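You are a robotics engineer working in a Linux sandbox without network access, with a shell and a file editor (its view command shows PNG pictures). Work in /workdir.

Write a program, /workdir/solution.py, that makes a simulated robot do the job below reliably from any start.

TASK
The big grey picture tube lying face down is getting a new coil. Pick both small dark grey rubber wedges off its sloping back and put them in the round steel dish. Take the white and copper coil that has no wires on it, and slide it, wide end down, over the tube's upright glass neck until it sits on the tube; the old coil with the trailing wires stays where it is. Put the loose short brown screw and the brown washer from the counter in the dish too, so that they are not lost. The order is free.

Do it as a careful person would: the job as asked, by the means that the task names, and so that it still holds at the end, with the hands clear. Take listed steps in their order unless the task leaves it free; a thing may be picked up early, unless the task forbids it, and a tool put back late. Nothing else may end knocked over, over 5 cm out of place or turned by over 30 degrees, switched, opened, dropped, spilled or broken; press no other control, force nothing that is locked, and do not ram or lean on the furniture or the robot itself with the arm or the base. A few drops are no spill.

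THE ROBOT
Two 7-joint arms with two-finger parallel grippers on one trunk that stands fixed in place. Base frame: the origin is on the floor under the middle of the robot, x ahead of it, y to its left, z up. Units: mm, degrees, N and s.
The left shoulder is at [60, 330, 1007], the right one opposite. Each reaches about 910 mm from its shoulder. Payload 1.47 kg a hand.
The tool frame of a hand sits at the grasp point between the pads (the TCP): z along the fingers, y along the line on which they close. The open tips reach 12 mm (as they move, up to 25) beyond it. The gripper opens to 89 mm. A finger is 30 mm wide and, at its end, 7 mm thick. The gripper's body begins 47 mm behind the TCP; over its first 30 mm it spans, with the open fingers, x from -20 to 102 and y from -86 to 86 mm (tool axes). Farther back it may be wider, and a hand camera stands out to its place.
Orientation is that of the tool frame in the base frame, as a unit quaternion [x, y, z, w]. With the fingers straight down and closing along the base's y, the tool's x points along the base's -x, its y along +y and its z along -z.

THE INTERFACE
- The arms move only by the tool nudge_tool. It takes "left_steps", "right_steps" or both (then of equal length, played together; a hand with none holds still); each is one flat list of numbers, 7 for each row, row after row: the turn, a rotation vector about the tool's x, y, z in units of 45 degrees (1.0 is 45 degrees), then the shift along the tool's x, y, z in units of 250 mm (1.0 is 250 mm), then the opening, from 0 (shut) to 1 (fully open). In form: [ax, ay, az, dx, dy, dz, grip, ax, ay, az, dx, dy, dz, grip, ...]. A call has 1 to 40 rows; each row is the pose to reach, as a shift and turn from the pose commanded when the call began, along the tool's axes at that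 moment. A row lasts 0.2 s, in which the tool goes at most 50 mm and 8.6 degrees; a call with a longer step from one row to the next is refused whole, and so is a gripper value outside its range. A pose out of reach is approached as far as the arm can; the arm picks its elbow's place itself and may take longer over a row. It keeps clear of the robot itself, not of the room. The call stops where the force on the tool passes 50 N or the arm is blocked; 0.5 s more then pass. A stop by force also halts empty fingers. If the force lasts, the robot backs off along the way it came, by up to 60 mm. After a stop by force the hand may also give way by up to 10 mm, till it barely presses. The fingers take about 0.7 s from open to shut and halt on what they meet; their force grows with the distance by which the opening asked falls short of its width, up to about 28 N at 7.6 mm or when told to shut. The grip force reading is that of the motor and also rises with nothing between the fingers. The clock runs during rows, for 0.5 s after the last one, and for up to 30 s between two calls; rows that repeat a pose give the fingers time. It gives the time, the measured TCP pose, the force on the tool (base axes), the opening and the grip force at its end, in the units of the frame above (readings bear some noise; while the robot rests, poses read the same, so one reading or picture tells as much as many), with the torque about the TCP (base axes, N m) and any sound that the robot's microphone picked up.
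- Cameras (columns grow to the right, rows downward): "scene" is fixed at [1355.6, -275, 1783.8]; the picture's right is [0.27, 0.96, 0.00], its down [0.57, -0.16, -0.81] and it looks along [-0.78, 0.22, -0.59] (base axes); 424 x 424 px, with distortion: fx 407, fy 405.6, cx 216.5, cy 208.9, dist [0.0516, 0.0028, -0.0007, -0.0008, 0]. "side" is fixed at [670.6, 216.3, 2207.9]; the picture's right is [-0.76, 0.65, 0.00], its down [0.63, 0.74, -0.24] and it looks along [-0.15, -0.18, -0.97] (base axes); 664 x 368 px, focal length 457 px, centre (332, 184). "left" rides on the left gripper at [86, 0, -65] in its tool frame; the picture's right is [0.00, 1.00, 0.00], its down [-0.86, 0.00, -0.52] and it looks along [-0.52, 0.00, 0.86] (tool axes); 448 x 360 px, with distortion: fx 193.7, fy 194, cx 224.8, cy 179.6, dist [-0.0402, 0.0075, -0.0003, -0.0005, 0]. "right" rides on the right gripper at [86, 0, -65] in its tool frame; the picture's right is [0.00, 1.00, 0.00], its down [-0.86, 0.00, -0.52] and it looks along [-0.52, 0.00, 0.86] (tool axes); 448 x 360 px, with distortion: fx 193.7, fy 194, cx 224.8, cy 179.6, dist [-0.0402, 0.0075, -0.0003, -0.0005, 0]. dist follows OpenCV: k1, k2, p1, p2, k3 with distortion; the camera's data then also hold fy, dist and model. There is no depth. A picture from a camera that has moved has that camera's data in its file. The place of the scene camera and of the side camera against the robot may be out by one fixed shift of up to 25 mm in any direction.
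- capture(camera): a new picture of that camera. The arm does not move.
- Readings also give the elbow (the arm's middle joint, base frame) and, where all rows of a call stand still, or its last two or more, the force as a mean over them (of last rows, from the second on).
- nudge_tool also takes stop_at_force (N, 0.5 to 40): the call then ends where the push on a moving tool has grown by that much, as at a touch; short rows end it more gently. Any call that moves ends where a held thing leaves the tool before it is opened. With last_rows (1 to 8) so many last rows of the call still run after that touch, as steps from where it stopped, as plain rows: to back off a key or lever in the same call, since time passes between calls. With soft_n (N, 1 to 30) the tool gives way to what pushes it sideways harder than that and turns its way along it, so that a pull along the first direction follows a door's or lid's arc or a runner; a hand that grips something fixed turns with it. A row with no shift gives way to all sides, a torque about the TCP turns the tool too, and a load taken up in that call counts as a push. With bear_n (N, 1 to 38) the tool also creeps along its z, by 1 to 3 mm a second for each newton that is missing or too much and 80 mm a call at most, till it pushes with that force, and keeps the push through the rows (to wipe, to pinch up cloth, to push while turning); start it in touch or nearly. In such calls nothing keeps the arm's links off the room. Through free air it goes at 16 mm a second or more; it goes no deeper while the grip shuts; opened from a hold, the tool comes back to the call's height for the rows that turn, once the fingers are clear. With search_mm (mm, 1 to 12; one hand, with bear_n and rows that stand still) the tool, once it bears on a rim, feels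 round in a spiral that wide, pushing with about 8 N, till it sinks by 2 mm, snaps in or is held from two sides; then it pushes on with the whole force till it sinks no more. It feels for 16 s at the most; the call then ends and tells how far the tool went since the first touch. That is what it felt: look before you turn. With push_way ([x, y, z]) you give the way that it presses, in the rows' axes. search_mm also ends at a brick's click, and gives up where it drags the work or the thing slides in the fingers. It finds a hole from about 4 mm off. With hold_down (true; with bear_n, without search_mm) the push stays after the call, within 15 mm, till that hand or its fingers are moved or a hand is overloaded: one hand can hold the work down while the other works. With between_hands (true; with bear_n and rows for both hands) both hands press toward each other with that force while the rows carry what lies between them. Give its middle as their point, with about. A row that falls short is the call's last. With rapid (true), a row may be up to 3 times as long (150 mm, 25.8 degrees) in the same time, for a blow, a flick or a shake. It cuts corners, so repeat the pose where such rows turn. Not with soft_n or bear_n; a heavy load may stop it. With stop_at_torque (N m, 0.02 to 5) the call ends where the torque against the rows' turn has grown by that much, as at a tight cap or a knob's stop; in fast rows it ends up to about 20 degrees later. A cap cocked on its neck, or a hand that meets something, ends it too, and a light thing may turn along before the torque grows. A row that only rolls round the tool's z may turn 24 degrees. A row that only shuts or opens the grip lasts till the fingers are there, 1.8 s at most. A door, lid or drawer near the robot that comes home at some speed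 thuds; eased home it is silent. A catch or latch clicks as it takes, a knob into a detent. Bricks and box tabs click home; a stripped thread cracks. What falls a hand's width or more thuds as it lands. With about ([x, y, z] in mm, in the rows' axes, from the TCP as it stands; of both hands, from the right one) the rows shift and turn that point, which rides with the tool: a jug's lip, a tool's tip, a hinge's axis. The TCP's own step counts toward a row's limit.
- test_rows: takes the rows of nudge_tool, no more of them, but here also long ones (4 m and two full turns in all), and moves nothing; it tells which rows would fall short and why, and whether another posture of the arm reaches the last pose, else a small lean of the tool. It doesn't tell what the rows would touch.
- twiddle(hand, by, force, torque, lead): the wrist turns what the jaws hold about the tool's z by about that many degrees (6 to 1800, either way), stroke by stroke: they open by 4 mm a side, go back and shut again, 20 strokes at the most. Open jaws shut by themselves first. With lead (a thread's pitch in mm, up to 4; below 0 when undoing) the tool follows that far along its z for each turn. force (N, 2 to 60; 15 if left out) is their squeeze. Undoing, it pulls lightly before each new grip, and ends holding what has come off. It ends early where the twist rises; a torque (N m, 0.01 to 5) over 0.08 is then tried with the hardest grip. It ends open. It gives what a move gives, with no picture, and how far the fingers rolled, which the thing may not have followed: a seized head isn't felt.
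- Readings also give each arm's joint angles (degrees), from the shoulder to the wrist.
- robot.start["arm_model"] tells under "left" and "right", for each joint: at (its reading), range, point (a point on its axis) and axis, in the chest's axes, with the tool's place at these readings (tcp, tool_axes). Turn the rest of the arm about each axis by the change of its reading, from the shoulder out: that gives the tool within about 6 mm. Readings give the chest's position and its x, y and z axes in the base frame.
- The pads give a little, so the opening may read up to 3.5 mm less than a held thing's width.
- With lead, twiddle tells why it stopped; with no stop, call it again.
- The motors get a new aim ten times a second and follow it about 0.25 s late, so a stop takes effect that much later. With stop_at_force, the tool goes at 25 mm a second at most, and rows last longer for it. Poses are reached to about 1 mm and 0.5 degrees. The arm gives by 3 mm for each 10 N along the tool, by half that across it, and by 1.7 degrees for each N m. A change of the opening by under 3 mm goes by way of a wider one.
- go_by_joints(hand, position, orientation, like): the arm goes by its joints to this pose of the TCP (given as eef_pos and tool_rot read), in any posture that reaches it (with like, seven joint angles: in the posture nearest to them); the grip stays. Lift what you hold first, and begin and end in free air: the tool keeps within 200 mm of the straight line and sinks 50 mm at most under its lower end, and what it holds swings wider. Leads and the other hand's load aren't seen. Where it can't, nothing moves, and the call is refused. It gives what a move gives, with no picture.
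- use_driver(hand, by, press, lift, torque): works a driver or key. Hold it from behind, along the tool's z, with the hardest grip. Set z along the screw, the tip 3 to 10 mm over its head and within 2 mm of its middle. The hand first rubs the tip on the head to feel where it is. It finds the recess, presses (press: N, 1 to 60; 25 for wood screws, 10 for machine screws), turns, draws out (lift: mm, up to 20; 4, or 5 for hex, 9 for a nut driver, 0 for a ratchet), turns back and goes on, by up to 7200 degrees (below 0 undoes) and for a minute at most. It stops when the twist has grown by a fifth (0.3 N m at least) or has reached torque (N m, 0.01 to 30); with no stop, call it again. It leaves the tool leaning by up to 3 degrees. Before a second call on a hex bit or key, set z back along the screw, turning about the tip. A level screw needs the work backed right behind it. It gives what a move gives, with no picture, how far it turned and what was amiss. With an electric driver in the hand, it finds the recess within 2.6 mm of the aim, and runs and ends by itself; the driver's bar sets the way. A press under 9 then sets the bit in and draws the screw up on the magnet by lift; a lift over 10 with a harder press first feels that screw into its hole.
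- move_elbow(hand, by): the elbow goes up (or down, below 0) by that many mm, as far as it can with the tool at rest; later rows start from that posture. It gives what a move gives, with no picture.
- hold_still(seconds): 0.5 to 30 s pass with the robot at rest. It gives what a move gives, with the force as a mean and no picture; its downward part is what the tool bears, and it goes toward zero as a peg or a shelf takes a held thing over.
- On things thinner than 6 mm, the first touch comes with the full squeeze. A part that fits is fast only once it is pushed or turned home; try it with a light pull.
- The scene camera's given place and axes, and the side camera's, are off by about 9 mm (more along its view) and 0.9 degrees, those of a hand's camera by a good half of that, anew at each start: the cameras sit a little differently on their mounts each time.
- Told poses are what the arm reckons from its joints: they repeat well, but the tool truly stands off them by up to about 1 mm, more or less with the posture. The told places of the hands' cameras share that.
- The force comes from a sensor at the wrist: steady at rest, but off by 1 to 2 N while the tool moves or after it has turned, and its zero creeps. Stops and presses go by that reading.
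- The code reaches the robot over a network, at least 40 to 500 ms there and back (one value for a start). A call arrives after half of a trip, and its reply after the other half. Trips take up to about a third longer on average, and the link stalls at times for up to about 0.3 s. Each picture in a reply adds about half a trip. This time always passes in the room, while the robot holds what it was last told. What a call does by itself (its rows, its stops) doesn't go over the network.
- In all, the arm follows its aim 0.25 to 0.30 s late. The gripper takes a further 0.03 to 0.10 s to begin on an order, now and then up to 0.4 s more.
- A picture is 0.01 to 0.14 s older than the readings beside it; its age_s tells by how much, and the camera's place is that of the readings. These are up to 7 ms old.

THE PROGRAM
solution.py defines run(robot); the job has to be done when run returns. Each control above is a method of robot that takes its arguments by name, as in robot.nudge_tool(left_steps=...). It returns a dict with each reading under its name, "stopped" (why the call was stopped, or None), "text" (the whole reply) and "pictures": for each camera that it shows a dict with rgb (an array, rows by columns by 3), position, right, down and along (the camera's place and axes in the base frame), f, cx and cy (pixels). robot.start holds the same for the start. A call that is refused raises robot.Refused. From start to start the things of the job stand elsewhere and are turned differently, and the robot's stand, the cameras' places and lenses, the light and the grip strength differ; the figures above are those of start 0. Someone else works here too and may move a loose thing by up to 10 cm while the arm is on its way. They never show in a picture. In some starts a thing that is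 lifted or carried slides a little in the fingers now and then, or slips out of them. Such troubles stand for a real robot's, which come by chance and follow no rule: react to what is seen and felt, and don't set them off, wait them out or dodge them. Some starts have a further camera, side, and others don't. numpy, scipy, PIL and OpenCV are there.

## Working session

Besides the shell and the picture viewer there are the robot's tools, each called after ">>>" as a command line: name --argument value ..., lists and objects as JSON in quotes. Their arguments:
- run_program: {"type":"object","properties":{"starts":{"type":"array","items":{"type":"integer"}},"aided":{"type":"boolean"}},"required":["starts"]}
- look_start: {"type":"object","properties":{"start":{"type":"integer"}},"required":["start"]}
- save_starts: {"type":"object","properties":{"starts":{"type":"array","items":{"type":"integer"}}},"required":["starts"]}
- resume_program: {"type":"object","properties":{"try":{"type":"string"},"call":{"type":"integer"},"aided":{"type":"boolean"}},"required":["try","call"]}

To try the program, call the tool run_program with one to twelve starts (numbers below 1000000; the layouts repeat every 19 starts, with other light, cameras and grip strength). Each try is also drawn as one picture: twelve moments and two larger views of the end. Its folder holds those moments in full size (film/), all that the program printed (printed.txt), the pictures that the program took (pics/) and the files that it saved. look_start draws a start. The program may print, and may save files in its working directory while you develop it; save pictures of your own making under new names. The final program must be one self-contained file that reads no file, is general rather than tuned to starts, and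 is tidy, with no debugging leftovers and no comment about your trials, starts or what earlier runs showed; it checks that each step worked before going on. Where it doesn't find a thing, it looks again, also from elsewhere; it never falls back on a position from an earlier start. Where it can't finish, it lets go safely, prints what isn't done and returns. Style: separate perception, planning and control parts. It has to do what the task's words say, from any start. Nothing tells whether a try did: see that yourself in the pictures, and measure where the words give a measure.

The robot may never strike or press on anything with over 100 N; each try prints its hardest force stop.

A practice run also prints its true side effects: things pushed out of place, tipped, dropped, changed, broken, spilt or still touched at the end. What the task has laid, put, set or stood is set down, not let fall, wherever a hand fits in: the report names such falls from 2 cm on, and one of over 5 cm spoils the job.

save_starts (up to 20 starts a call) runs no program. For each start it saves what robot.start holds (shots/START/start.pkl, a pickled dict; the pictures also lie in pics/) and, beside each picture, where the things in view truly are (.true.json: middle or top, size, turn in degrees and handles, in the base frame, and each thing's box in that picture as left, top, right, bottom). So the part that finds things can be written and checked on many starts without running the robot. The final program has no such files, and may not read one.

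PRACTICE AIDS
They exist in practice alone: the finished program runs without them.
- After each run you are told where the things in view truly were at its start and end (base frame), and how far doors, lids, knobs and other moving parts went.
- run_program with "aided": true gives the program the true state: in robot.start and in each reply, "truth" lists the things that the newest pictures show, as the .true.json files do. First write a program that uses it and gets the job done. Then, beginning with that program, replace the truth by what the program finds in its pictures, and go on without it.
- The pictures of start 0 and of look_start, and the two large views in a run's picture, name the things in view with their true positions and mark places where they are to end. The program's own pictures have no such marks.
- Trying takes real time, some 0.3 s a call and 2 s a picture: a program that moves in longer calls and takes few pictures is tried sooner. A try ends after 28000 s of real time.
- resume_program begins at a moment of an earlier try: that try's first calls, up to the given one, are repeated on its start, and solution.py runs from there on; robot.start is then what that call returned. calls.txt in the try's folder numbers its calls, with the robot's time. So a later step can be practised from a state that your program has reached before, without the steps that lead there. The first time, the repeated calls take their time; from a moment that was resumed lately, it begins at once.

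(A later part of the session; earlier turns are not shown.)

>>> resume_program --try "044_start80" --call 110

```text
start 80: the program ran to its end; ended at 265 s after 11 calls; force stops 0; side effects: none; picture: runs/046_start80/film.png
truly, at the start (base frame, mm): rubber wedge middle [573.0, 277.0, 1050.0], turned 163.0 degrees; steel parts dish middle [494.0, -238.0, 921.0], turned 60.0 degrees; rubber wedge middle [626.0, 166.0, 1052.0], turned -112.0 degrees; spare yoke middle [847.0, -127.0, 955.0], turned 158.0 degrees; picture tube middle [687.0, 246.0, 1066.0], turned -90.0 degrees; tube screw middle [631.0, -322.0, 911.0], turned 62.0 degrees; tube washer middle [561.0, -427.0, 901.0], turned -60.0 degrees; lid middle [640.0, -555.0, 1110.0], turned -90.0 degrees; enamel mug middle [520.0, -555.0, 940.0], turned -180.0 degrees
truly, at the end (base frame, mm): rubber wedge middle [522.0, -240.0, 921.0], turned 129.0 degrees; steel parts dish middle [494.0, -238.0, 921.0], turned 60.0 degrees; rubber wedge middle [472.0, -239.0, 920.0], turned -167.0 degrees; spare yoke middle [660.0, 249.0, 1110.0], turned -167.0 degrees; picture tube middle [687.0, 246.0, 1066.0], turned -90.0 degrees; tube screw middle [631.0, -322.0, 911.0], turned 62.0 degrees; tube washer middle [561.0, -427.0, 901.0], turned -60.0 degrees; lid middle [640.0, -555.0, 1110.0], turned -90.0 degrees
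 359.6, -399.8, 1350.3]), azimuth=0.0, tilt=np.float64(64.99514312264054), bank=np.float64(-0.0)) [ -45.9  -32.8   -2.3   96.6 -134.9  -69.4  134.1] [ -21.1 -249.  1281.9] None
stage Pose(p=array([ 421.2, -355.6, 1524.9]), azimuth=-3.4611954691030737, tilt=np.float64(104.98511492779583), bank=np.float64(-11.910525819684278)) [ -35.2  -35.8   -1.6  100.6 -100.9  -35.9  100.5] [ -46.1 -256.9 1275. ] None
[ 420.7 -355.  1525.4] [ -34.  -36.   -2.  101. -101.  -35.  101.]
stage Pose(p=array([ 404.1, -410.4, 1606.6]), azimuth=-23.462247935871215, tilt=np.float64(114.19108901302359), bank=np.float64(-0.0)) [-23.4 -39.5  -0.8 105.7 -64.9  -0.8  64.5] [ -74.1 -272.9 1266.1] None
[ 404.3 -410.9 1606.3] [-23. -39.  -1. 105. -67.  -1.  67.]
stage Pose(p=array([ 418.9, -451.2, 1504.2]), azimuth=-30.189614782687332, tilt=np.float64(84.31980181442546), bank=np.float64(3.004180429627319)) [-12.4 -42.8  -0.2 109.8 -32.6  33.2  32.8] [ -97.1 -295.9 1258. ] None
[ 419.2 -450.9 1503.8] [-11. -43.  -1. 110. -34.  34.  34.]
stage Pose(p=array([ 360.6, -399.8, 1349.3]), azimuth=-0.06180295878582436, tilt=np.float64(45.17792693729503), bank=np.float64(0.0)) [  0.5 -49.   -8.6 109.8  -0.9  73.9  -7.9] [-127.  -339.1 1237.9] None
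[ 360. -400. 1350.] [  0. -46.   0. 114.   0.  68.   0.]
unfolded Pose(p=array([ 360.6, -399.8, 1349.3]), azimuth=-0.06180295878582436, tilt=np.float64(45.17792693729503), bank=np.float64(0.0)) [  0.5 -49.   -8.6 109.8  -0.9  73.9  -7.9] [-127.  -339.1 1237.9] None
look0 Pose(p=array([ 429.7, -419.8, 1300.3]), azimuth=15.07533739446735, tilt=np.float64(37.49254505108987), bank=np.float64(-0.0)) [ 10.6 -36.5 -20.3 105.5   2.9  74.5 -24.8] [ -69.  -373.1 1272. ] None
look1 Pose(p=array([ 579.8, -380.7, 1280.9]), azimuth=-10.234348607581358, tilt=np.float64(30.46347677568966), bank=np.float64(0.0)) [ 5.9 -7.4 -9.1 84.6 -4.5 72.4  7. ] [  74.1 -337.  1304. ] None
look2 Pose(p=array([ 538.8, -130. , 1300. ]), azimuth=5.172221578143557, tilt=np.float64(24.624152930496486), bank=np.float64(0.0)) [18.8  1.7  8.3 67.  -9.1 88.3 20.3] [ 115.1 -303.  1297.9] None
look3 Pose(p=array([ 470.6, -159.9, 1320. ]), azimuth=39.954240399798444, tilt=np.float64(48.10096938552064), bank=np.float64(-0.0)) [ 25.9 -30.3  -7.3 108.   14.8  57.4 -24.7] [ -30.1 -380.9 1286. ] None
park Pose(p=array([ 360. , -400.2, 1350.3]), azimuth=0.31749889841776197, tilt=np.float64(45.17764178151661), bank=np.float64(-0.0)) [  3.2 -49.2  -9.4 109.6  -3.   74.1  -6.6] [-127.1 -348.8 1238. ] None
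```

View /workdir/runs/044_start79/film.png

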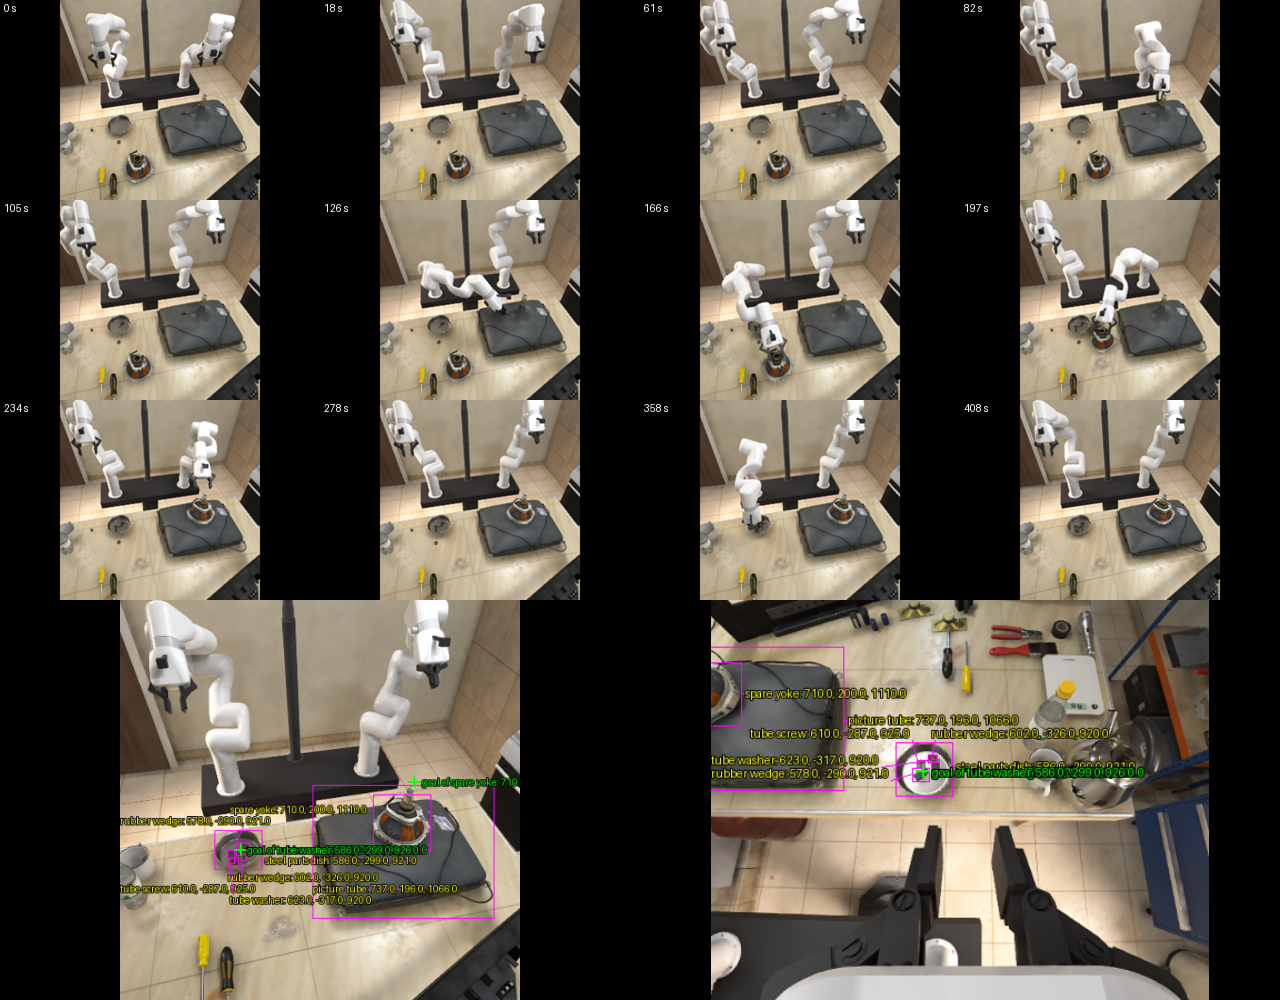

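```bash
cd /workdir && python3 dev/final.py && cp solution.py bak/final_b.py && ls runs/044_start79/pics/*.png | tail -12 && python3 - <<'EOF'
import glob, cv2, numpy as np
F = sorted(glob.glob('/workdir/runs/044_start79/pics/*.png'))[-4:]
cv2.imwrite('/workdir/pics/a.png', np.vstack([np.hstack([cv2.resize(cv2.imread(f), None, fx=1.4, fy=1.4) for f in F[k:k+2]]) for k in (0, 2)]))
EOF
```

```text
unused numpy 12
1900 lines; triple blank: False
runs/044_start79/pics/194_right.png
runs/044_start79/pics/199_right.png
runs/044_start79/pics/201_right.png
runs/044_start79/pics/212_left.png
runs/044_start79/pics/214_left.png
runs/044_start79/pics/216_left.png
runs/044_start79/pics/218_left.png
runs/044_start79/pics/223_right.png
runs/044_start79/pics/225_right.png
runs/044_start79/pics/227_right.png
runs/044_start79/pics/229_right.png
runs/044_start79/pics/234_right.png
```

View /workdir/pics/a.png

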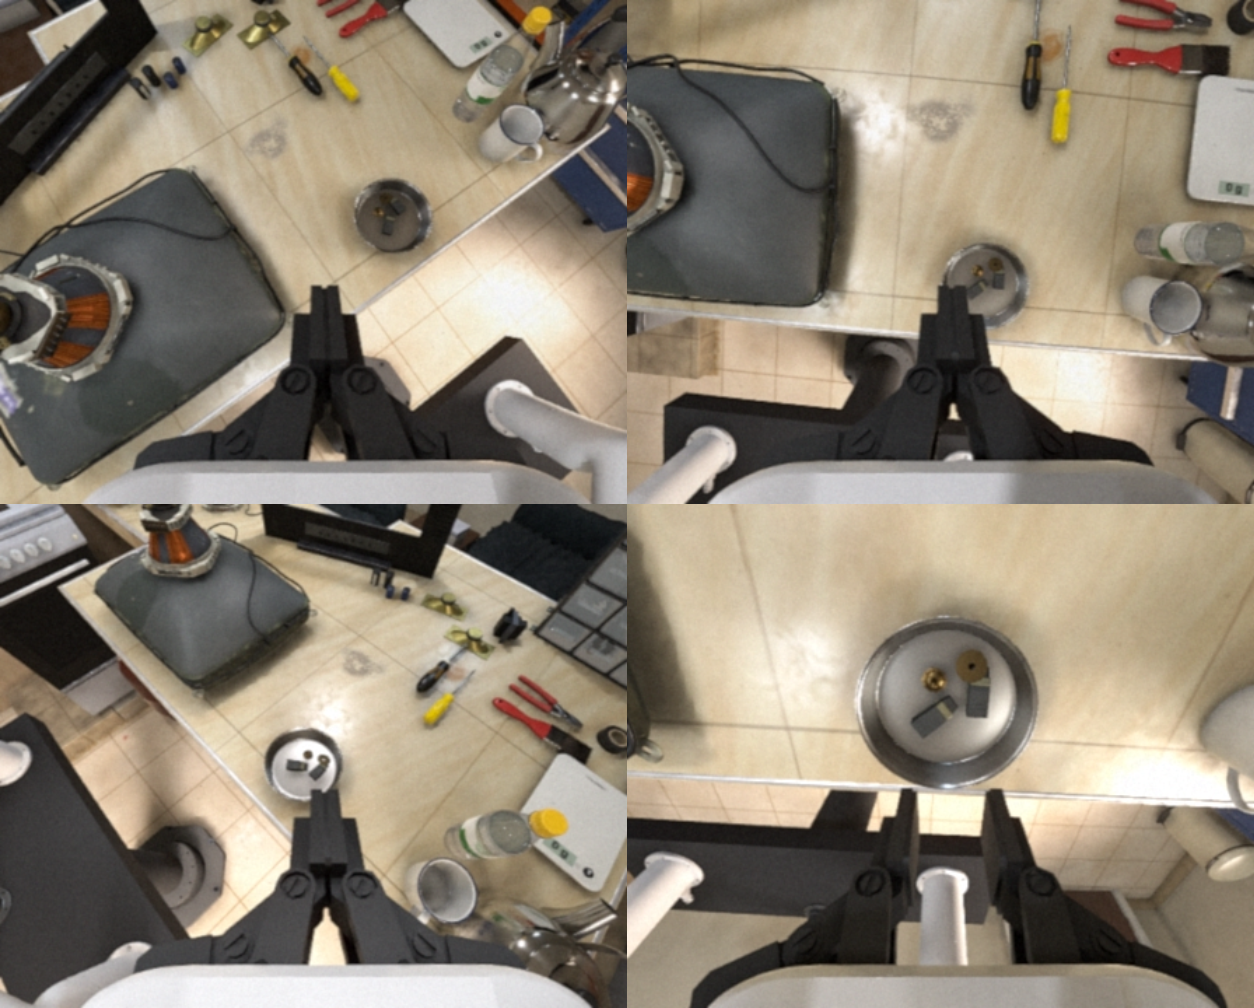

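>>> run_program --starts '[80,81,82,83,84,85,86,87,88,89,90,91]'

```text
start 80: the program ran to its end; ended at 311 s after 140 calls; force stops 0; side effects: none; picture: runs/047_start80/film.png
truly, at the start (base frame, mm): rubber wedge middle [573.0, 277.0, 1050.0], turned 163.0 degrees; steel parts dish middle [494.0, -238.0, 921.0], turned 60.0 degrees; rubber wedge middle [626.0, 166.0, 1052.0], turned -112.0 degrees; spare yoke middle [847.0, -127.0, 955.0], turned 158.0 degrees; picture tube middle [687.0, 246.0, 1066.0], turned -90.0 degrees; tube screw middle [631.0, -322.0, 911.0], turned 62.0 degrees; tube washer middle [561.0, -427.0, 901.0], turned -60.0 degrees; lid middle [640.0, -555.0, 1110.0], turned -90.0 degrees; enamel mug middle [520.0, -555.0, 940.0], turned -180.0 degrees
truly, at the end (base frame, mm): rubber wedge middle [523.0, -239.0, 921.0], turned 129.0 degrees; steel parts dish middle [494.0, -238.0, 921.0], turned 60.0 degrees; rubber wedge middle [471.0, -239.0, 920.0], turned -168.0 degrees; spare yoke middle [660.0, 250.0, 1110.0], turned -167.0 degrees; picture tube middle [687.0, 246.0, 1066.0], turned -90.0 degrees; tube screw middle [497.0, -267.0, 925.0], turned 70.0 degrees; tube washer middle [493.0, -214.0, 915.0], turned -29.0 degrees; lid middle [640.0, -555.0, 1110.0], turned -90.0 degrees
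Done: the coil sits on the tube; the wedges, the screw and the washer are in the dish.

start 81: the program ran to its end; ended at 281 s after 128 calls; force stops 0; side effects: none; picture: runs/047_start81/film.png
truly, at the start (base frame, mm): rubber wedge middle [573.0, 327.0, 1050.0], turned 163.0 degrees; steel parts dish middle [497.0, -81.0, 921.0], turned 111.0 degrees; rubber wedge middle [626.0, 216.0, 1052.0], turned -112.0 degrees; spare yoke middle [798.0, -48.0, 955.0], turned -11.0 degrees; picture tube middle [687.0, 296.0, 1066.0], turned -90.0 degrees; tube screw middle [632.0, 21.0, 911.0], turned 141.0 degrees; tube washer middle [542.0, -295.0, 901.0], turned -17.0 degrees; lid middle [640.0, -505.0, 1110.0], turned -90.0 degrees; enamel mug middle [520.0, -505.0, 940.0], turned -180.0 degrees; kettle lid middle [528.0, -655.0, 1037.0], turned 180.0 degrees; water bottle middle [640.0, -505.0, 1006.0], turned -90.0 degrees
truly, at the end (base frame, mm): rubber wedge middle [525.0, -81.0, 921.0], turned 138.0 degrees; steel parts dish middle [497.0, -81.0, 921.0], turned 111.0 degrees; rubber wedge middle [472.0, -93.0, 920.0], turned -116.0 degrees; spare yoke middle [660.0, 300.0, 1110.0], turned 1.0 degrees; picture tube middle [687.0, 296.0, 1066.0], turned -90.0 degrees; tube screw middle [501.0, -108.0, 925.0], turned 81.0 degrees; tube washer middle [498.0, -55.0, 915.0], turned 17.0 degrees; lid middle [640.0, -505.0, 1110.0], turned -90.0 degrees; kettle lid middle [528.0, -655.0, 1037.0], turned 180.0 degrees
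Done: the coil sits on the tube; the wedges, the screw and the washer are in the dish.

start 82: the program ran to its end; ended at 299 s after 126 calls; force stops 0; side effects: none; picture: runs/047_start82/film.png
truly, at the start (base frame, mm): rubber wedge middle [573.0, 277.0, 1050.0], turned 163.0 degrees; steel parts dish middle [497.0, -130.0, 921.0], turned 163.0 degrees; rubber wedge middle [626.0, 166.0, 1052.0], turned -112.0 degrees; spare yoke middle [758.0, -143.0, 955.0], turned -37.0 degrees; picture tube middle [687.0, 246.0, 1066.0], turned -90.0 degrees; tube screw middle [489.0, -443.0, 911.0], turned 63.0 degrees; tube washer middle [593.0, -316.0, 901.0], turned 92.0 degrees; lid middle [640.0, -555.0, 1110.0], turned -90.0 degrees; enamel mug middle [520.0, -555.0, 940.0], turned -180.0 degrees
truly, at the end (base frame, mm): rubber wedge middle [526.0, -133.0, 921.0], turned 136.0 degrees; steel parts dish middle [497.0, -130.0, 921.0], turned 163.0 degrees; rubber wedge middle [475.0, -130.0, 920.0], turned -154.0 degrees; spare yoke middle [660.0, 250.0, 1110.0], turned -22.0 degrees; picture tube middle [687.0, 246.0, 1066.0], turned -90.0 degrees; tube screw middle [505.0, -155.0, 925.0], turned -9.0 degrees; tube washer middle [501.0, -104.0, 915.0], turned 120.0 degrees; lid middle [640.0, -555.0, 1110.0], turned -90.0 degrees
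truly, parts that move: kitchen scale tare button slides from 0 (shut) to 2 (open) mm: -0 at the start, -0 to -0 on the way, -0 at the end
Done: the coil sits on the tube; the wedges, the screw and the washer are in the dish.

start 83: the program ran to its end; ended at 334 s after 158 calls; force stops 0; side effects: none; picture: runs/047_start83/film.png
truly, at the start (base frame, mm): rubber wedge middle [623.0, 227.0, 1050.0], turned 163.0 degrees; steel parts dish middle [626.0, -190.0, 921.0], turned 79.0 degrees; rubber wedge middle [676.0, 116.0, 1052.0], turned -112.0 degrees; spare yoke middle [876.0, -162.0, 955.0], turned -145.0 degrees; picture tube middle [737.0, 196.0, 1066.0], turned -90.0 degrees; tube screw middle [540.0, -478.0, 911.0], turned -77.0 degrees; tube washer middle [605.0, -412.0, 901.0], turned 101.0 degrees
truly, at the end (base frame, mm): rubber wedge middle [605.0, -173.0, 921.0], turned 138.0 degrees; steel parts dish middle [626.0, -190.0, 921.0], turned 79.0 degrees; rubber wedge middle [656.0, -191.0, 920.0], turned -167.0 degrees; spare yoke middle [711.0, 200.0, 1110.0], turned -130.0 degrees; picture tube middle [737.0, 196.0, 1066.0], turned -90.0 degrees; tube screw middle [638.0, -170.0, 925.0], turned -55.0 degrees; tube washer middle [612.0, -214.0, 915.0], turned 146.0 degrees
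Done: the coil sits on the tube; the wedges, the screw and the washer are in the dish.

start 84: the program ran to its end; ended at 300 s after 131 calls; force stops 0; side effects: none; picture: runs/047_start84/film.png
truly, at the start (base frame, mm): rubber wedge middle [623.0, 277.0, 1050.0], turned 163.0 degrees; steel parts dish middle [550.0, -212.0, 921.0], turned 58.0 degrees; rubber wedge middle [676.0, 166.0, 1052.0], turned -112.0 degrees; spare yoke middle [752.0, -221.0, 955.0], turned -82.0 degrees; picture tube middle [737.0, 246.0, 1066.0], turned -90.0 degrees; tube screw middle [542.0, -363.0, 911.0], turned -50.0 degrees; tube washer middle [712.0, -329.0, 901.0], turned -24.0 degrees; degaussing lead middle [775.0, 283.0, 1006.0]; lid middle [690.0, -555.0, 1110.0], turned -90.0 degrees
truly, at the end (base frame, mm): rubber wedge middle [578.0, -213.0, 921.0], turned 133.0 degrees; steel parts dish middle [550.0, -212.0, 921.0], turned 58.0 degrees; rubber wedge middle [530.0, -226.0, 920.0], turned -168.0 degrees; spare yoke middle [711.0, 250.0, 1110.0], turned -49.0 degrees; picture tube middle [737.0, 246.0, 1066.0], turned -90.0 degrees; tube screw middle [548.0, -193.0, 925.0], turned 9.0 degrees; tube washer middle [528.0, -202.0, 915.0], turned -6.0 degrees; lid middle [690.0, -555.0, 1110.0], turned -90.0 degrees
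truly, parts that move: kitchen scale tare button slides from 0 (shut) to 2 (open) mm: -0 at the start, -0 to -0 on the way, -0 at the end
Done: the coil sits on the tube; the wedges, the screw and the washer are in the dish.

start 85: the program ran to its end; ended at 388 s after 168 calls; force stops 0; side effects: none; picture: runs/047_start85/film.png
truly, at the start (base frame, mm): rubber wedge middle [573.0, 327.0, 1050.0], turned 163.0 degrees; steel parts dish middle [502.0, -76.0, 921.0], turned 67.0 degrees; rubber wedge middle [626.0, 216.0, 1052.0], turned -112.0 degrees; spare yoke middle [820.0, -46.0, 955.0], turned 95.0 degrees; picture tube middle [687.0, 296.0, 1066.0], turned -90.0 degrees; tube screw middle [655.0, -226.0, 911.0], turned 157.0 degrees; tube washer middle [662.0, -357.0, 901.0], turned 148.0 degrees; lid middle [640.0, -505.0, 1110.0], turned -90.0 degrees; enamel mug middle [520.0, -505.0, 940.0], turned -180.0 degrees; kettle lid middle [528.0, -655.0, 1037.0], turned 180.0 degrees; water bottle middle [640.0, -505.0, 1006.0], turned -90.0 degrees
truly, at the end (base frame, mm): rubber wedge middle [481.0, -60.0, 921.0], turned 132.0 degrees; steel parts dish middle [503.0, -76.0, 921.0], turned 68.0 degrees; rubber wedge middle [530.0, -75.0, 920.0], turned -151.0 degrees; spare yoke middle [660.0, 300.0, 1110.0], turned 102.0 degrees; picture tube middle [687.0, 296.0, 1066.0], turned -90.0 degrees; tube screw middle [516.0, -56.0, 925.0], turned 166.0 degrees; tube washer middle [488.0, -100.0, 915.0], turned -137.0 degrees; lid middle [640.0, -505.0, 1110.0], turned -90.0 degrees; kettle lid middle [528.0, -655.0, 1037.0], turned 180.0 degrees
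Setback: the screw or washer slipped out of the fingers.
Done: the coil sits on the tube; the wedges, the screw and the washer are in the dish.

start 86: the program ran to its end; ended at 310 s after 143 calls; force stops 0; side effects: none; picture: runs/047_start86/film.png
truly, at the start (base frame, mm): rubber wedge middle [573.0, 277.0, 1050.0], turned 163.0 degrees; steel parts dish middle [537.0, -135.0, 921.0], turned -86.0 degrees; rubber wedge middle [626.0, 166.0, 1052.0], turned -112.0 degrees; spare yoke middle [838.0, -119.0, 955.0], turned 62.0 degrees; picture tube middle [687.0, 246.0, 1066.0], turned -90.0 degrees; tube screw middle [654.0, -406.0, 911.0], turned -69.0 degrees; tube washer middle [605.0, -303.0, 901.0], turned 18.0 degrees; lid middle [640.0, -555.0, 1110.0], turned -90.0 degrees; enamel mug middle [520.0, -555.0, 940.0], turned -180.0 degrees
truly, at the end (base frame, mm): rubber wedge middle [565.0, -136.0, 921.0], turned 138.0 degrees; steel parts dish middle [537.0, -135.0, 921.0], turned -86.0 degrees; rubber wedge middle [514.0, -160.0, 920.0], turned -164.0 degrees; spare yoke middle [660.0, 250.0, 1110.0], turned 73.0 degrees; picture tube middle [687.0, 246.0, 1066.0], turned -90.0 degrees; tube screw middle [515.0, -121.0, 925.0], turned -51.0 degrees; tube washer middle [535.0, -106.0, 915.0], turned -19.0 degrees; lid middle [640.0, -555.0, 1110.0], turned -90.0 degrees
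truly, parts that move: kitchen scale tare button slides from 0 (shut) to 2 (open) mm: -0 at the start, -0 to -0 on the way, -0 at the end
Done: the coil sits on the tube; the wedges, the screw and the washer are in the dish.

start 87: the program ran to its end; ended at 304 s after 144 calls; force stops 0; side effects: none; picture: runs/047_start87/film.png
truly, at the start (base frame, mm): rubber wedge middle [623.0, 327.0, 1050.0], turned 163.0 degrees; steel parts dish middle [612.0, -61.0, 921.0], turned -180.0 degrees; rubber wedge middle [676.0, 216.0, 1052.0], turned -112.0 degrees; spare yoke middle [871.0, -70.0, 955.0], turned -179.0 degrees; picture tube middle [737.0, 296.0, 1066.0], turned -90.0 degrees; tube screw middle [541.0, -355.0, 911.0], turned -68.0 degrees; tube washer middle [613.0, -179.0, 901.0], turned -64.0 degrees; lid middle [690.0, -505.0, 1110.0], turned -90.0 degrees; enamel mug middle [570.0, -505.0, 940.0], turned -180.0 degrees
truly, at the end (base frame, mm): rubber wedge middle [640.0, -61.0, 921.0], turned 147.0 degrees; steel parts dish middle [612.0, -61.0, 921.0], turned -180.0 degrees; rubber wedge middle [581.0, -60.0, 920.0], turned 175.0 degrees; spare yoke middle [710.0, 300.0, 1110.0], turned -152.0 degrees; picture tube middle [737.0, 296.0, 1066.0], turned -90.0 degrees; tube screw middle [596.0, -40.0, 925.0], turned -72.0 degrees; tube washer middle [610.0, -91.0, 915.0], turned -51.0 degrees; lid middle [690.0, -505.0, 1110.0], turned -90.0 degrees
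truly, parts that move: kitchen scale tare button slides from 0 (shut) to 2 (open) mm: -0 at the start, -0 to -0 on the way, -0 at the end
Done: the coil sits on the tube; the wedges, the screw and the washer are in the dish.

start 88: the program ran to its end; ended at 342 s after 139 calls; force stops 0; side effects: none; picture: runs/047_start88/film.png
truly, at the start (base frame, mm): rubber wedge middle [623.0, 277.0, 1050.0], turned 163.0 degrees; steel parts dish middle [633.0, -117.0, 921.0], turned 118.0 degrees; rubber wedge middle [676.0, 166.0, 1052.0], turned -112.0 degrees; spare yoke middle [891.0, -97.0, 955.0], turned 0.0 degrees; picture tube middle [737.0, 246.0, 1066.0], turned -90.0 degrees; tube screw middle [717.0, -308.0, 911.0], turned 137.0 degrees; tube washer middle [582.0, -354.0, 901.0], turned -142.0 degrees; lid middle [690.0, -555.0, 1110.0], turned -90.0 degrees
truly, at the end (base frame, mm): rubber wedge middle [660.0, -117.0, 921.0], turned 143.0 degrees; steel parts dish middle [633.0, -117.0, 921.0], turned 118.0 degrees; rubber wedge middle [606.0, -116.0, 920.0], turned -157.0 degrees; spare yoke middle [710.0, 251.0, 1110.0], turned 9.0 degrees; picture tube middle [737.0, 246.0, 1066.0], turned -90.0 degrees; tube screw middle [634.0, -89.0, 925.0], turned 128.0 degrees; tube washer middle [632.0, -143.0, 915.0], turned -119.0 degrees; lid middle [690.0, -555.0, 1110.0], turned -90.0 degrees
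Done: the coil sits on the tube; the wedges, the screw and the washer are in the dish.

start 89: the program ran to its end; ended at 651 s after 280 calls; force stops 0; side effects: spare yoke tipped; spare yoke was dropped, not set down; picture: runs/047_start89/film.png
truly, at the start (base frame, mm): rubber wedge middle [623.0, 277.0, 1050.0], turned 163.0 degrees; steel parts dish middle [566.0, -233.0, 921.0], turned -58.0 degrees; rubber wedge middle [676.0, 166.0, 1052.0], turned -112.0 degrees; spare yoke middle [837.0, -160.0, 955.0], turned 107.0 degrees; picture tube middle [737.0, 246.0, 1066.0], turned -90.0 degrees; tube screw middle [622.0, -384.0, 911.0], turned 50.0 degrees; tube washer middle [690.0, -130.0, 901.0], turned -3.0 degrees; lid middle [690.0, -555.0, 1110.0], turned -90.0 degrees
truly, at the end (base frame, mm): rubber wedge middle [544.0, -223.0, 921.0], turned 131.0 degrees; steel parts dish middle [566.0, -233.0, 921.0], turned -58.0 degrees; rubber wedge middle [593.0, -235.0, 920.0], turned -167.0 degrees; spare yoke middle [930.0, -219.0, 949.0], turned 1.0 degrees; picture tube middle [737.0, 246.0, 1066.0], turned -90.0 degrees; tube screw middle [581.0, -218.0, 925.0], turned 56.0 degrees; tube washer middle [551.0, -259.0, 915.0], turned -7.0 degrees; lid middle [690.0, -555.0, 1110.0], turned -90.0 degrees
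truly, parts that move: kitchen scale tare button slides from 0 (shut) to 2 (open) mm: -0 at the start, -0 to -0 on the way, -0 at the end
Setback: the coil slipped out of the fingers.
Setback: no coil is in sight.
Setback: no coil is in sight.
Setback: no coil is in sight.
Setback: no coil is in sight.
Setback: no coil is in sight.
Setback: no coil is in sight.
Setback: no coil is in sight.
Not in place: 1 x coil.

start 90: the program ran to its end; ended at 362 s after 154 calls; force stops 0; side effects: none; picture: runs/047_start90/film.png
truly, at the start (base frame, mm): rubber wedge middle [573.0, 277.0, 1050.0], turned 163.0 degrees; steel parts dish middle [486.0, -153.0, 921.0], turned 170.0 degrees; rubber wedge middle [626.0, 166.0, 1052.0], turned -112.0 degrees; spare yoke middle [764.0, -154.0, 955.0], turned 164.0 degrees; picture tube middle [687.0, 246.0, 1066.0], turned -90.0 degrees; tube screw middle [614.0, -350.0, 911.0], turned 105.0 degrees; tube washer middle [493.0, -474.0, 901.0], turned 137.0 degrees; degaussing lead middle [725.0, 283.0, 1006.0]; lid middle [640.0, -555.0, 1110.0], turned -90.0 degrees; enamel mug middle [520.0, -555.0, 940.0], turned -180.0 degrees
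truly, at the end (base frame, mm): rubber wedge middle [513.0, -155.0, 921.0], turned 132.0 degrees; steel parts dish middle [486.0, -153.0, 921.0], turned 170.0 degrees; rubber wedge middle [466.0, -175.0, 920.0], turned -174.0 degrees; spare yoke middle [660.0, 250.0, 1110.0], turned 178.0 degrees; picture tube middle [687.0, 246.0, 1066.0], turned -90.0 degrees; tube screw middle [474.0, -130.0, 925.0], turned 83.0 degrees; tube washer middle [500.0, -182.0, 918.0], turned -118.0 degrees; lid middle [640.0, -555.0, 1110.0], turned -90.0 degrees
Setback: no hand can get at the screw or washer.
Done: the coil sits on the tube; the wedges, the screw and the washer are in the dish.

start 91: the program ran to its end; ended at 273 s after 130 calls; force stops 0; side effects: none; picture: runs/047_start91/film.png
truly, at the start (base frame, mm): rubber wedge middle [573.0, 277.0, 1050.0], turned 163.0 degrees; steel parts dish middle [510.0, -124.0, 921.0], turned -178.0 degrees; rubber wedge middle [626.0, 166.0, 1052.0], turned -112.0 degrees; spare yoke middle [721.0, -106.0, 955.0], turned -74.0 degrees; picture tube middle [687.0, 246.0, 1066.0], turned -90.0 degrees; tube screw middle [543.0, -339.0, 911.0], turned -136.0 degrees; tube washer middle [499.0, -479.0, 901.0], turned -178.0 degrees; lid middle [640.0, -555.0, 1110.0], turned -90.0 degrees; enamel mug middle [520.0, -555.0, 940.0], turned -180.0 degrees
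truly, at the end (base frame, mm): rubber wedge middle [538.0, -127.0, 921.0], turned 137.0 degrees; steel parts dish middle [510.0, -124.0, 921.0], turned -178.0 degrees; rubber wedge middle [488.0, -139.0, 920.0], turned -156.0 degrees; spare yoke middle [661.0, 250.0, 1110.0], turned -60.0 degrees; picture tube middle [687.0, 246.0, 1066.0], turned -90.0 degrees; tube screw middle [513.0, -104.0, 925.0], turned -108.0 degrees; tube washer middle [485.0, -115.0, 915.0], turned -107.0 degrees; lid middle [640.0, -555.0, 1110.0], turned -90.0 degrees
truly, parts that move: kitchen scale tare button slides from 0 (shut) to 2 (open) mm: -0 at the start, -0 to -0 on the way, -0 at the end
Done: the coil sits on the tube; the wedges, the screw and the washer are in the dish.
```

View /workdir/runs/047_start89/film.png

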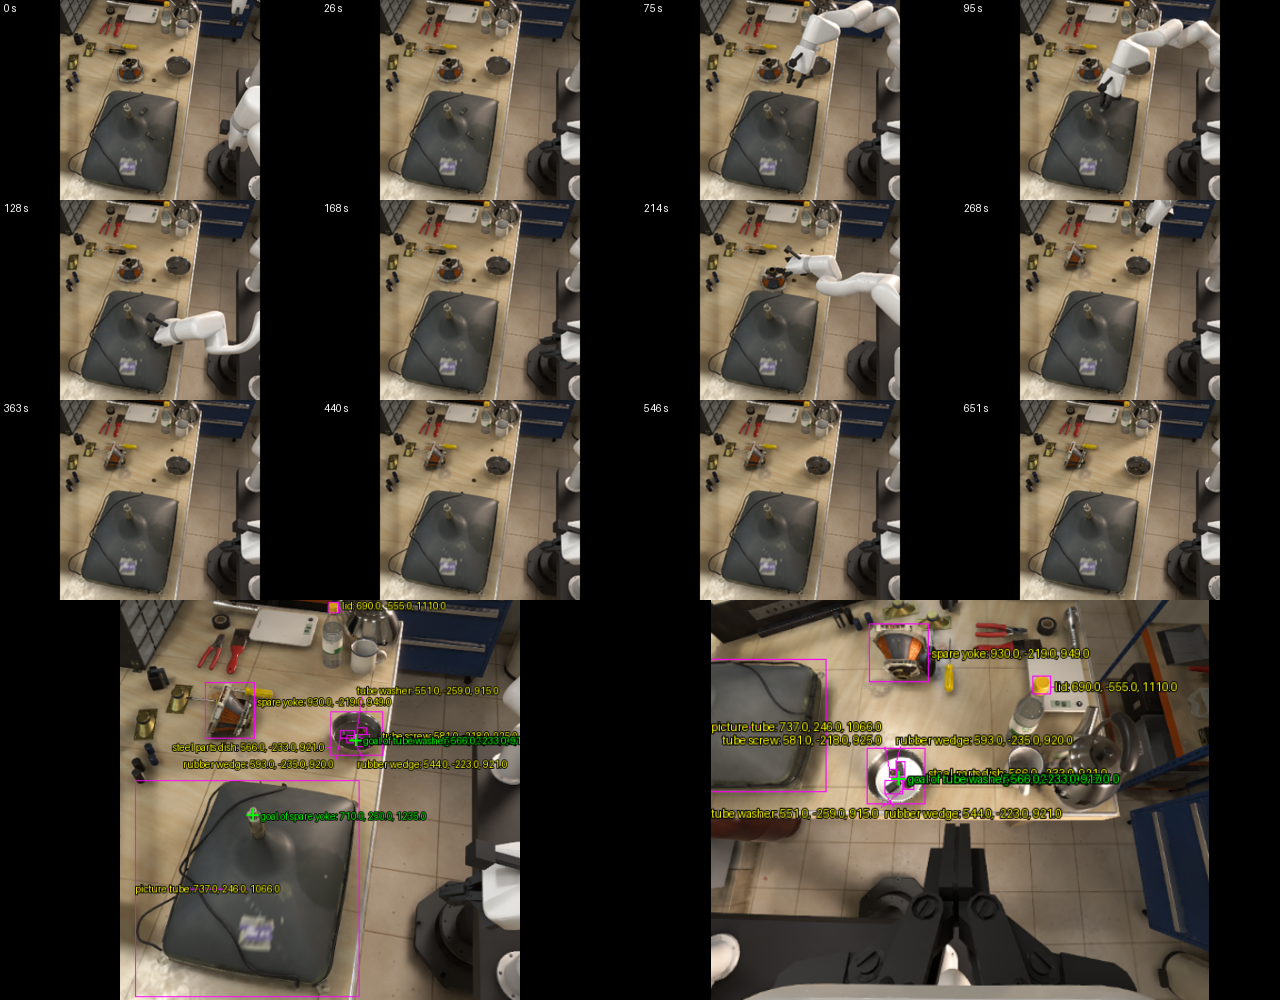

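```bash
cd /workdir
cp -r src bak/src_047; sed -n 55,100p runs/047_start89/calls.txt | tr '\n' ';'; ls runs/047_start89/pics/*.png | xargs -n1 basename | tr '\n' ' '
```

```text
55 141.4 s nudge_tool;56 149.8 s nudge_tool;57 150.0 s capture;58 151.5 s nudge_tool;59 155.3 s nudge_tool;60 156.6 s nudge_tool;61 158.2 s nudge_tool;62 161.5 s nudge_tool;63 161.8 s capture;64 167.8 s nudge_tool;65 169.2 s nudge_tool;66 174.0 s nudge_tool;67 174.3 s test_rows;68 174.6 s capture;69 179.4 s nudge_tool;70 179.7 s capture;71 181.1 s nudge_tool;72 184.8 s nudge_tool;73 186.1 s nudge_tool;74 188.0 s nudge_tool;75 190.9 s nudge_tool;76 191.1 s capture;77 194.7 s nudge_tool;78 197.6 s nudge_tool;79 198.8 s nudge_tool;80 201.8 s nudge_tool;81 206.7 s nudge_tool;82 208.1 s nudge_tool;83 213.6 s nudge_tool;84 213.9 s test_rows;85 214.2 s capture;86 219.0 s nudge_tool;87 219.3 s capture;88 220.7 s nudge_tool;89 224.7 s nudge_tool;90 225.9 s nudge_tool;91 227.9 s nudge_tool;92 230.7 s nudge_tool;93 231.0 s capture;94 236.8 s nudge_tool;95 238.5 s nudge_tool;96 243.2 s nudge_tool;97 244.8 s nudge_tool;98 247.2 s nudge_tool;99 247.5 s capture;100 250.7 s nudge_tool;000_left.png 000_right.png 000_scene.png 000_side.png 009_left.png 011_left.png 014_left.png 016_left.png 021_right.png 024_right.png 026_right.png 029_right.png 036_right.png 039_right.png 049_right.png 056_right.png 062_left.png 065_left.png 074_left.png 081_left.png 087_right.png 090_right.png 097_right.png 108_left.png 110_left.png 117_left.png 124_left.png 126_left.png 129_left.png 131_left.png 135_right.png 137_right.png 140_right.png 142_right.png 147_left.png 149_left.png 151_left.png 153_left.png 158_right.png 160_right.png 162_right.png 164_right.png 169_left.png 171_left.png 173_left.png 175_left.png 179_right.png 182_right.png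 184_right.png 186_right.png 191_left.png 193_left.png 195_left.png 197_left.png 201_right.png 204_right.png 206_right.png 208_right.png 214_right.png 216_right.png 223_right.png 229_right.png 233_right.png 235_right.png 241_right.png 243_right.png 249_right.png 256_right.png 260_left.png 262_left.png 264_left.png 266_left.png 271_right.png 273_right.png 275_right.png 277_right.png 282_left.png 284_left.png 286_left.png 288_left.png 292_right.png 294_right.png 296_right.png 298_right.png 303_left.png 305_left.png 307_left.png 309_left.png 314_right.png 316_right.png 318_right.png 320_right.png 
```

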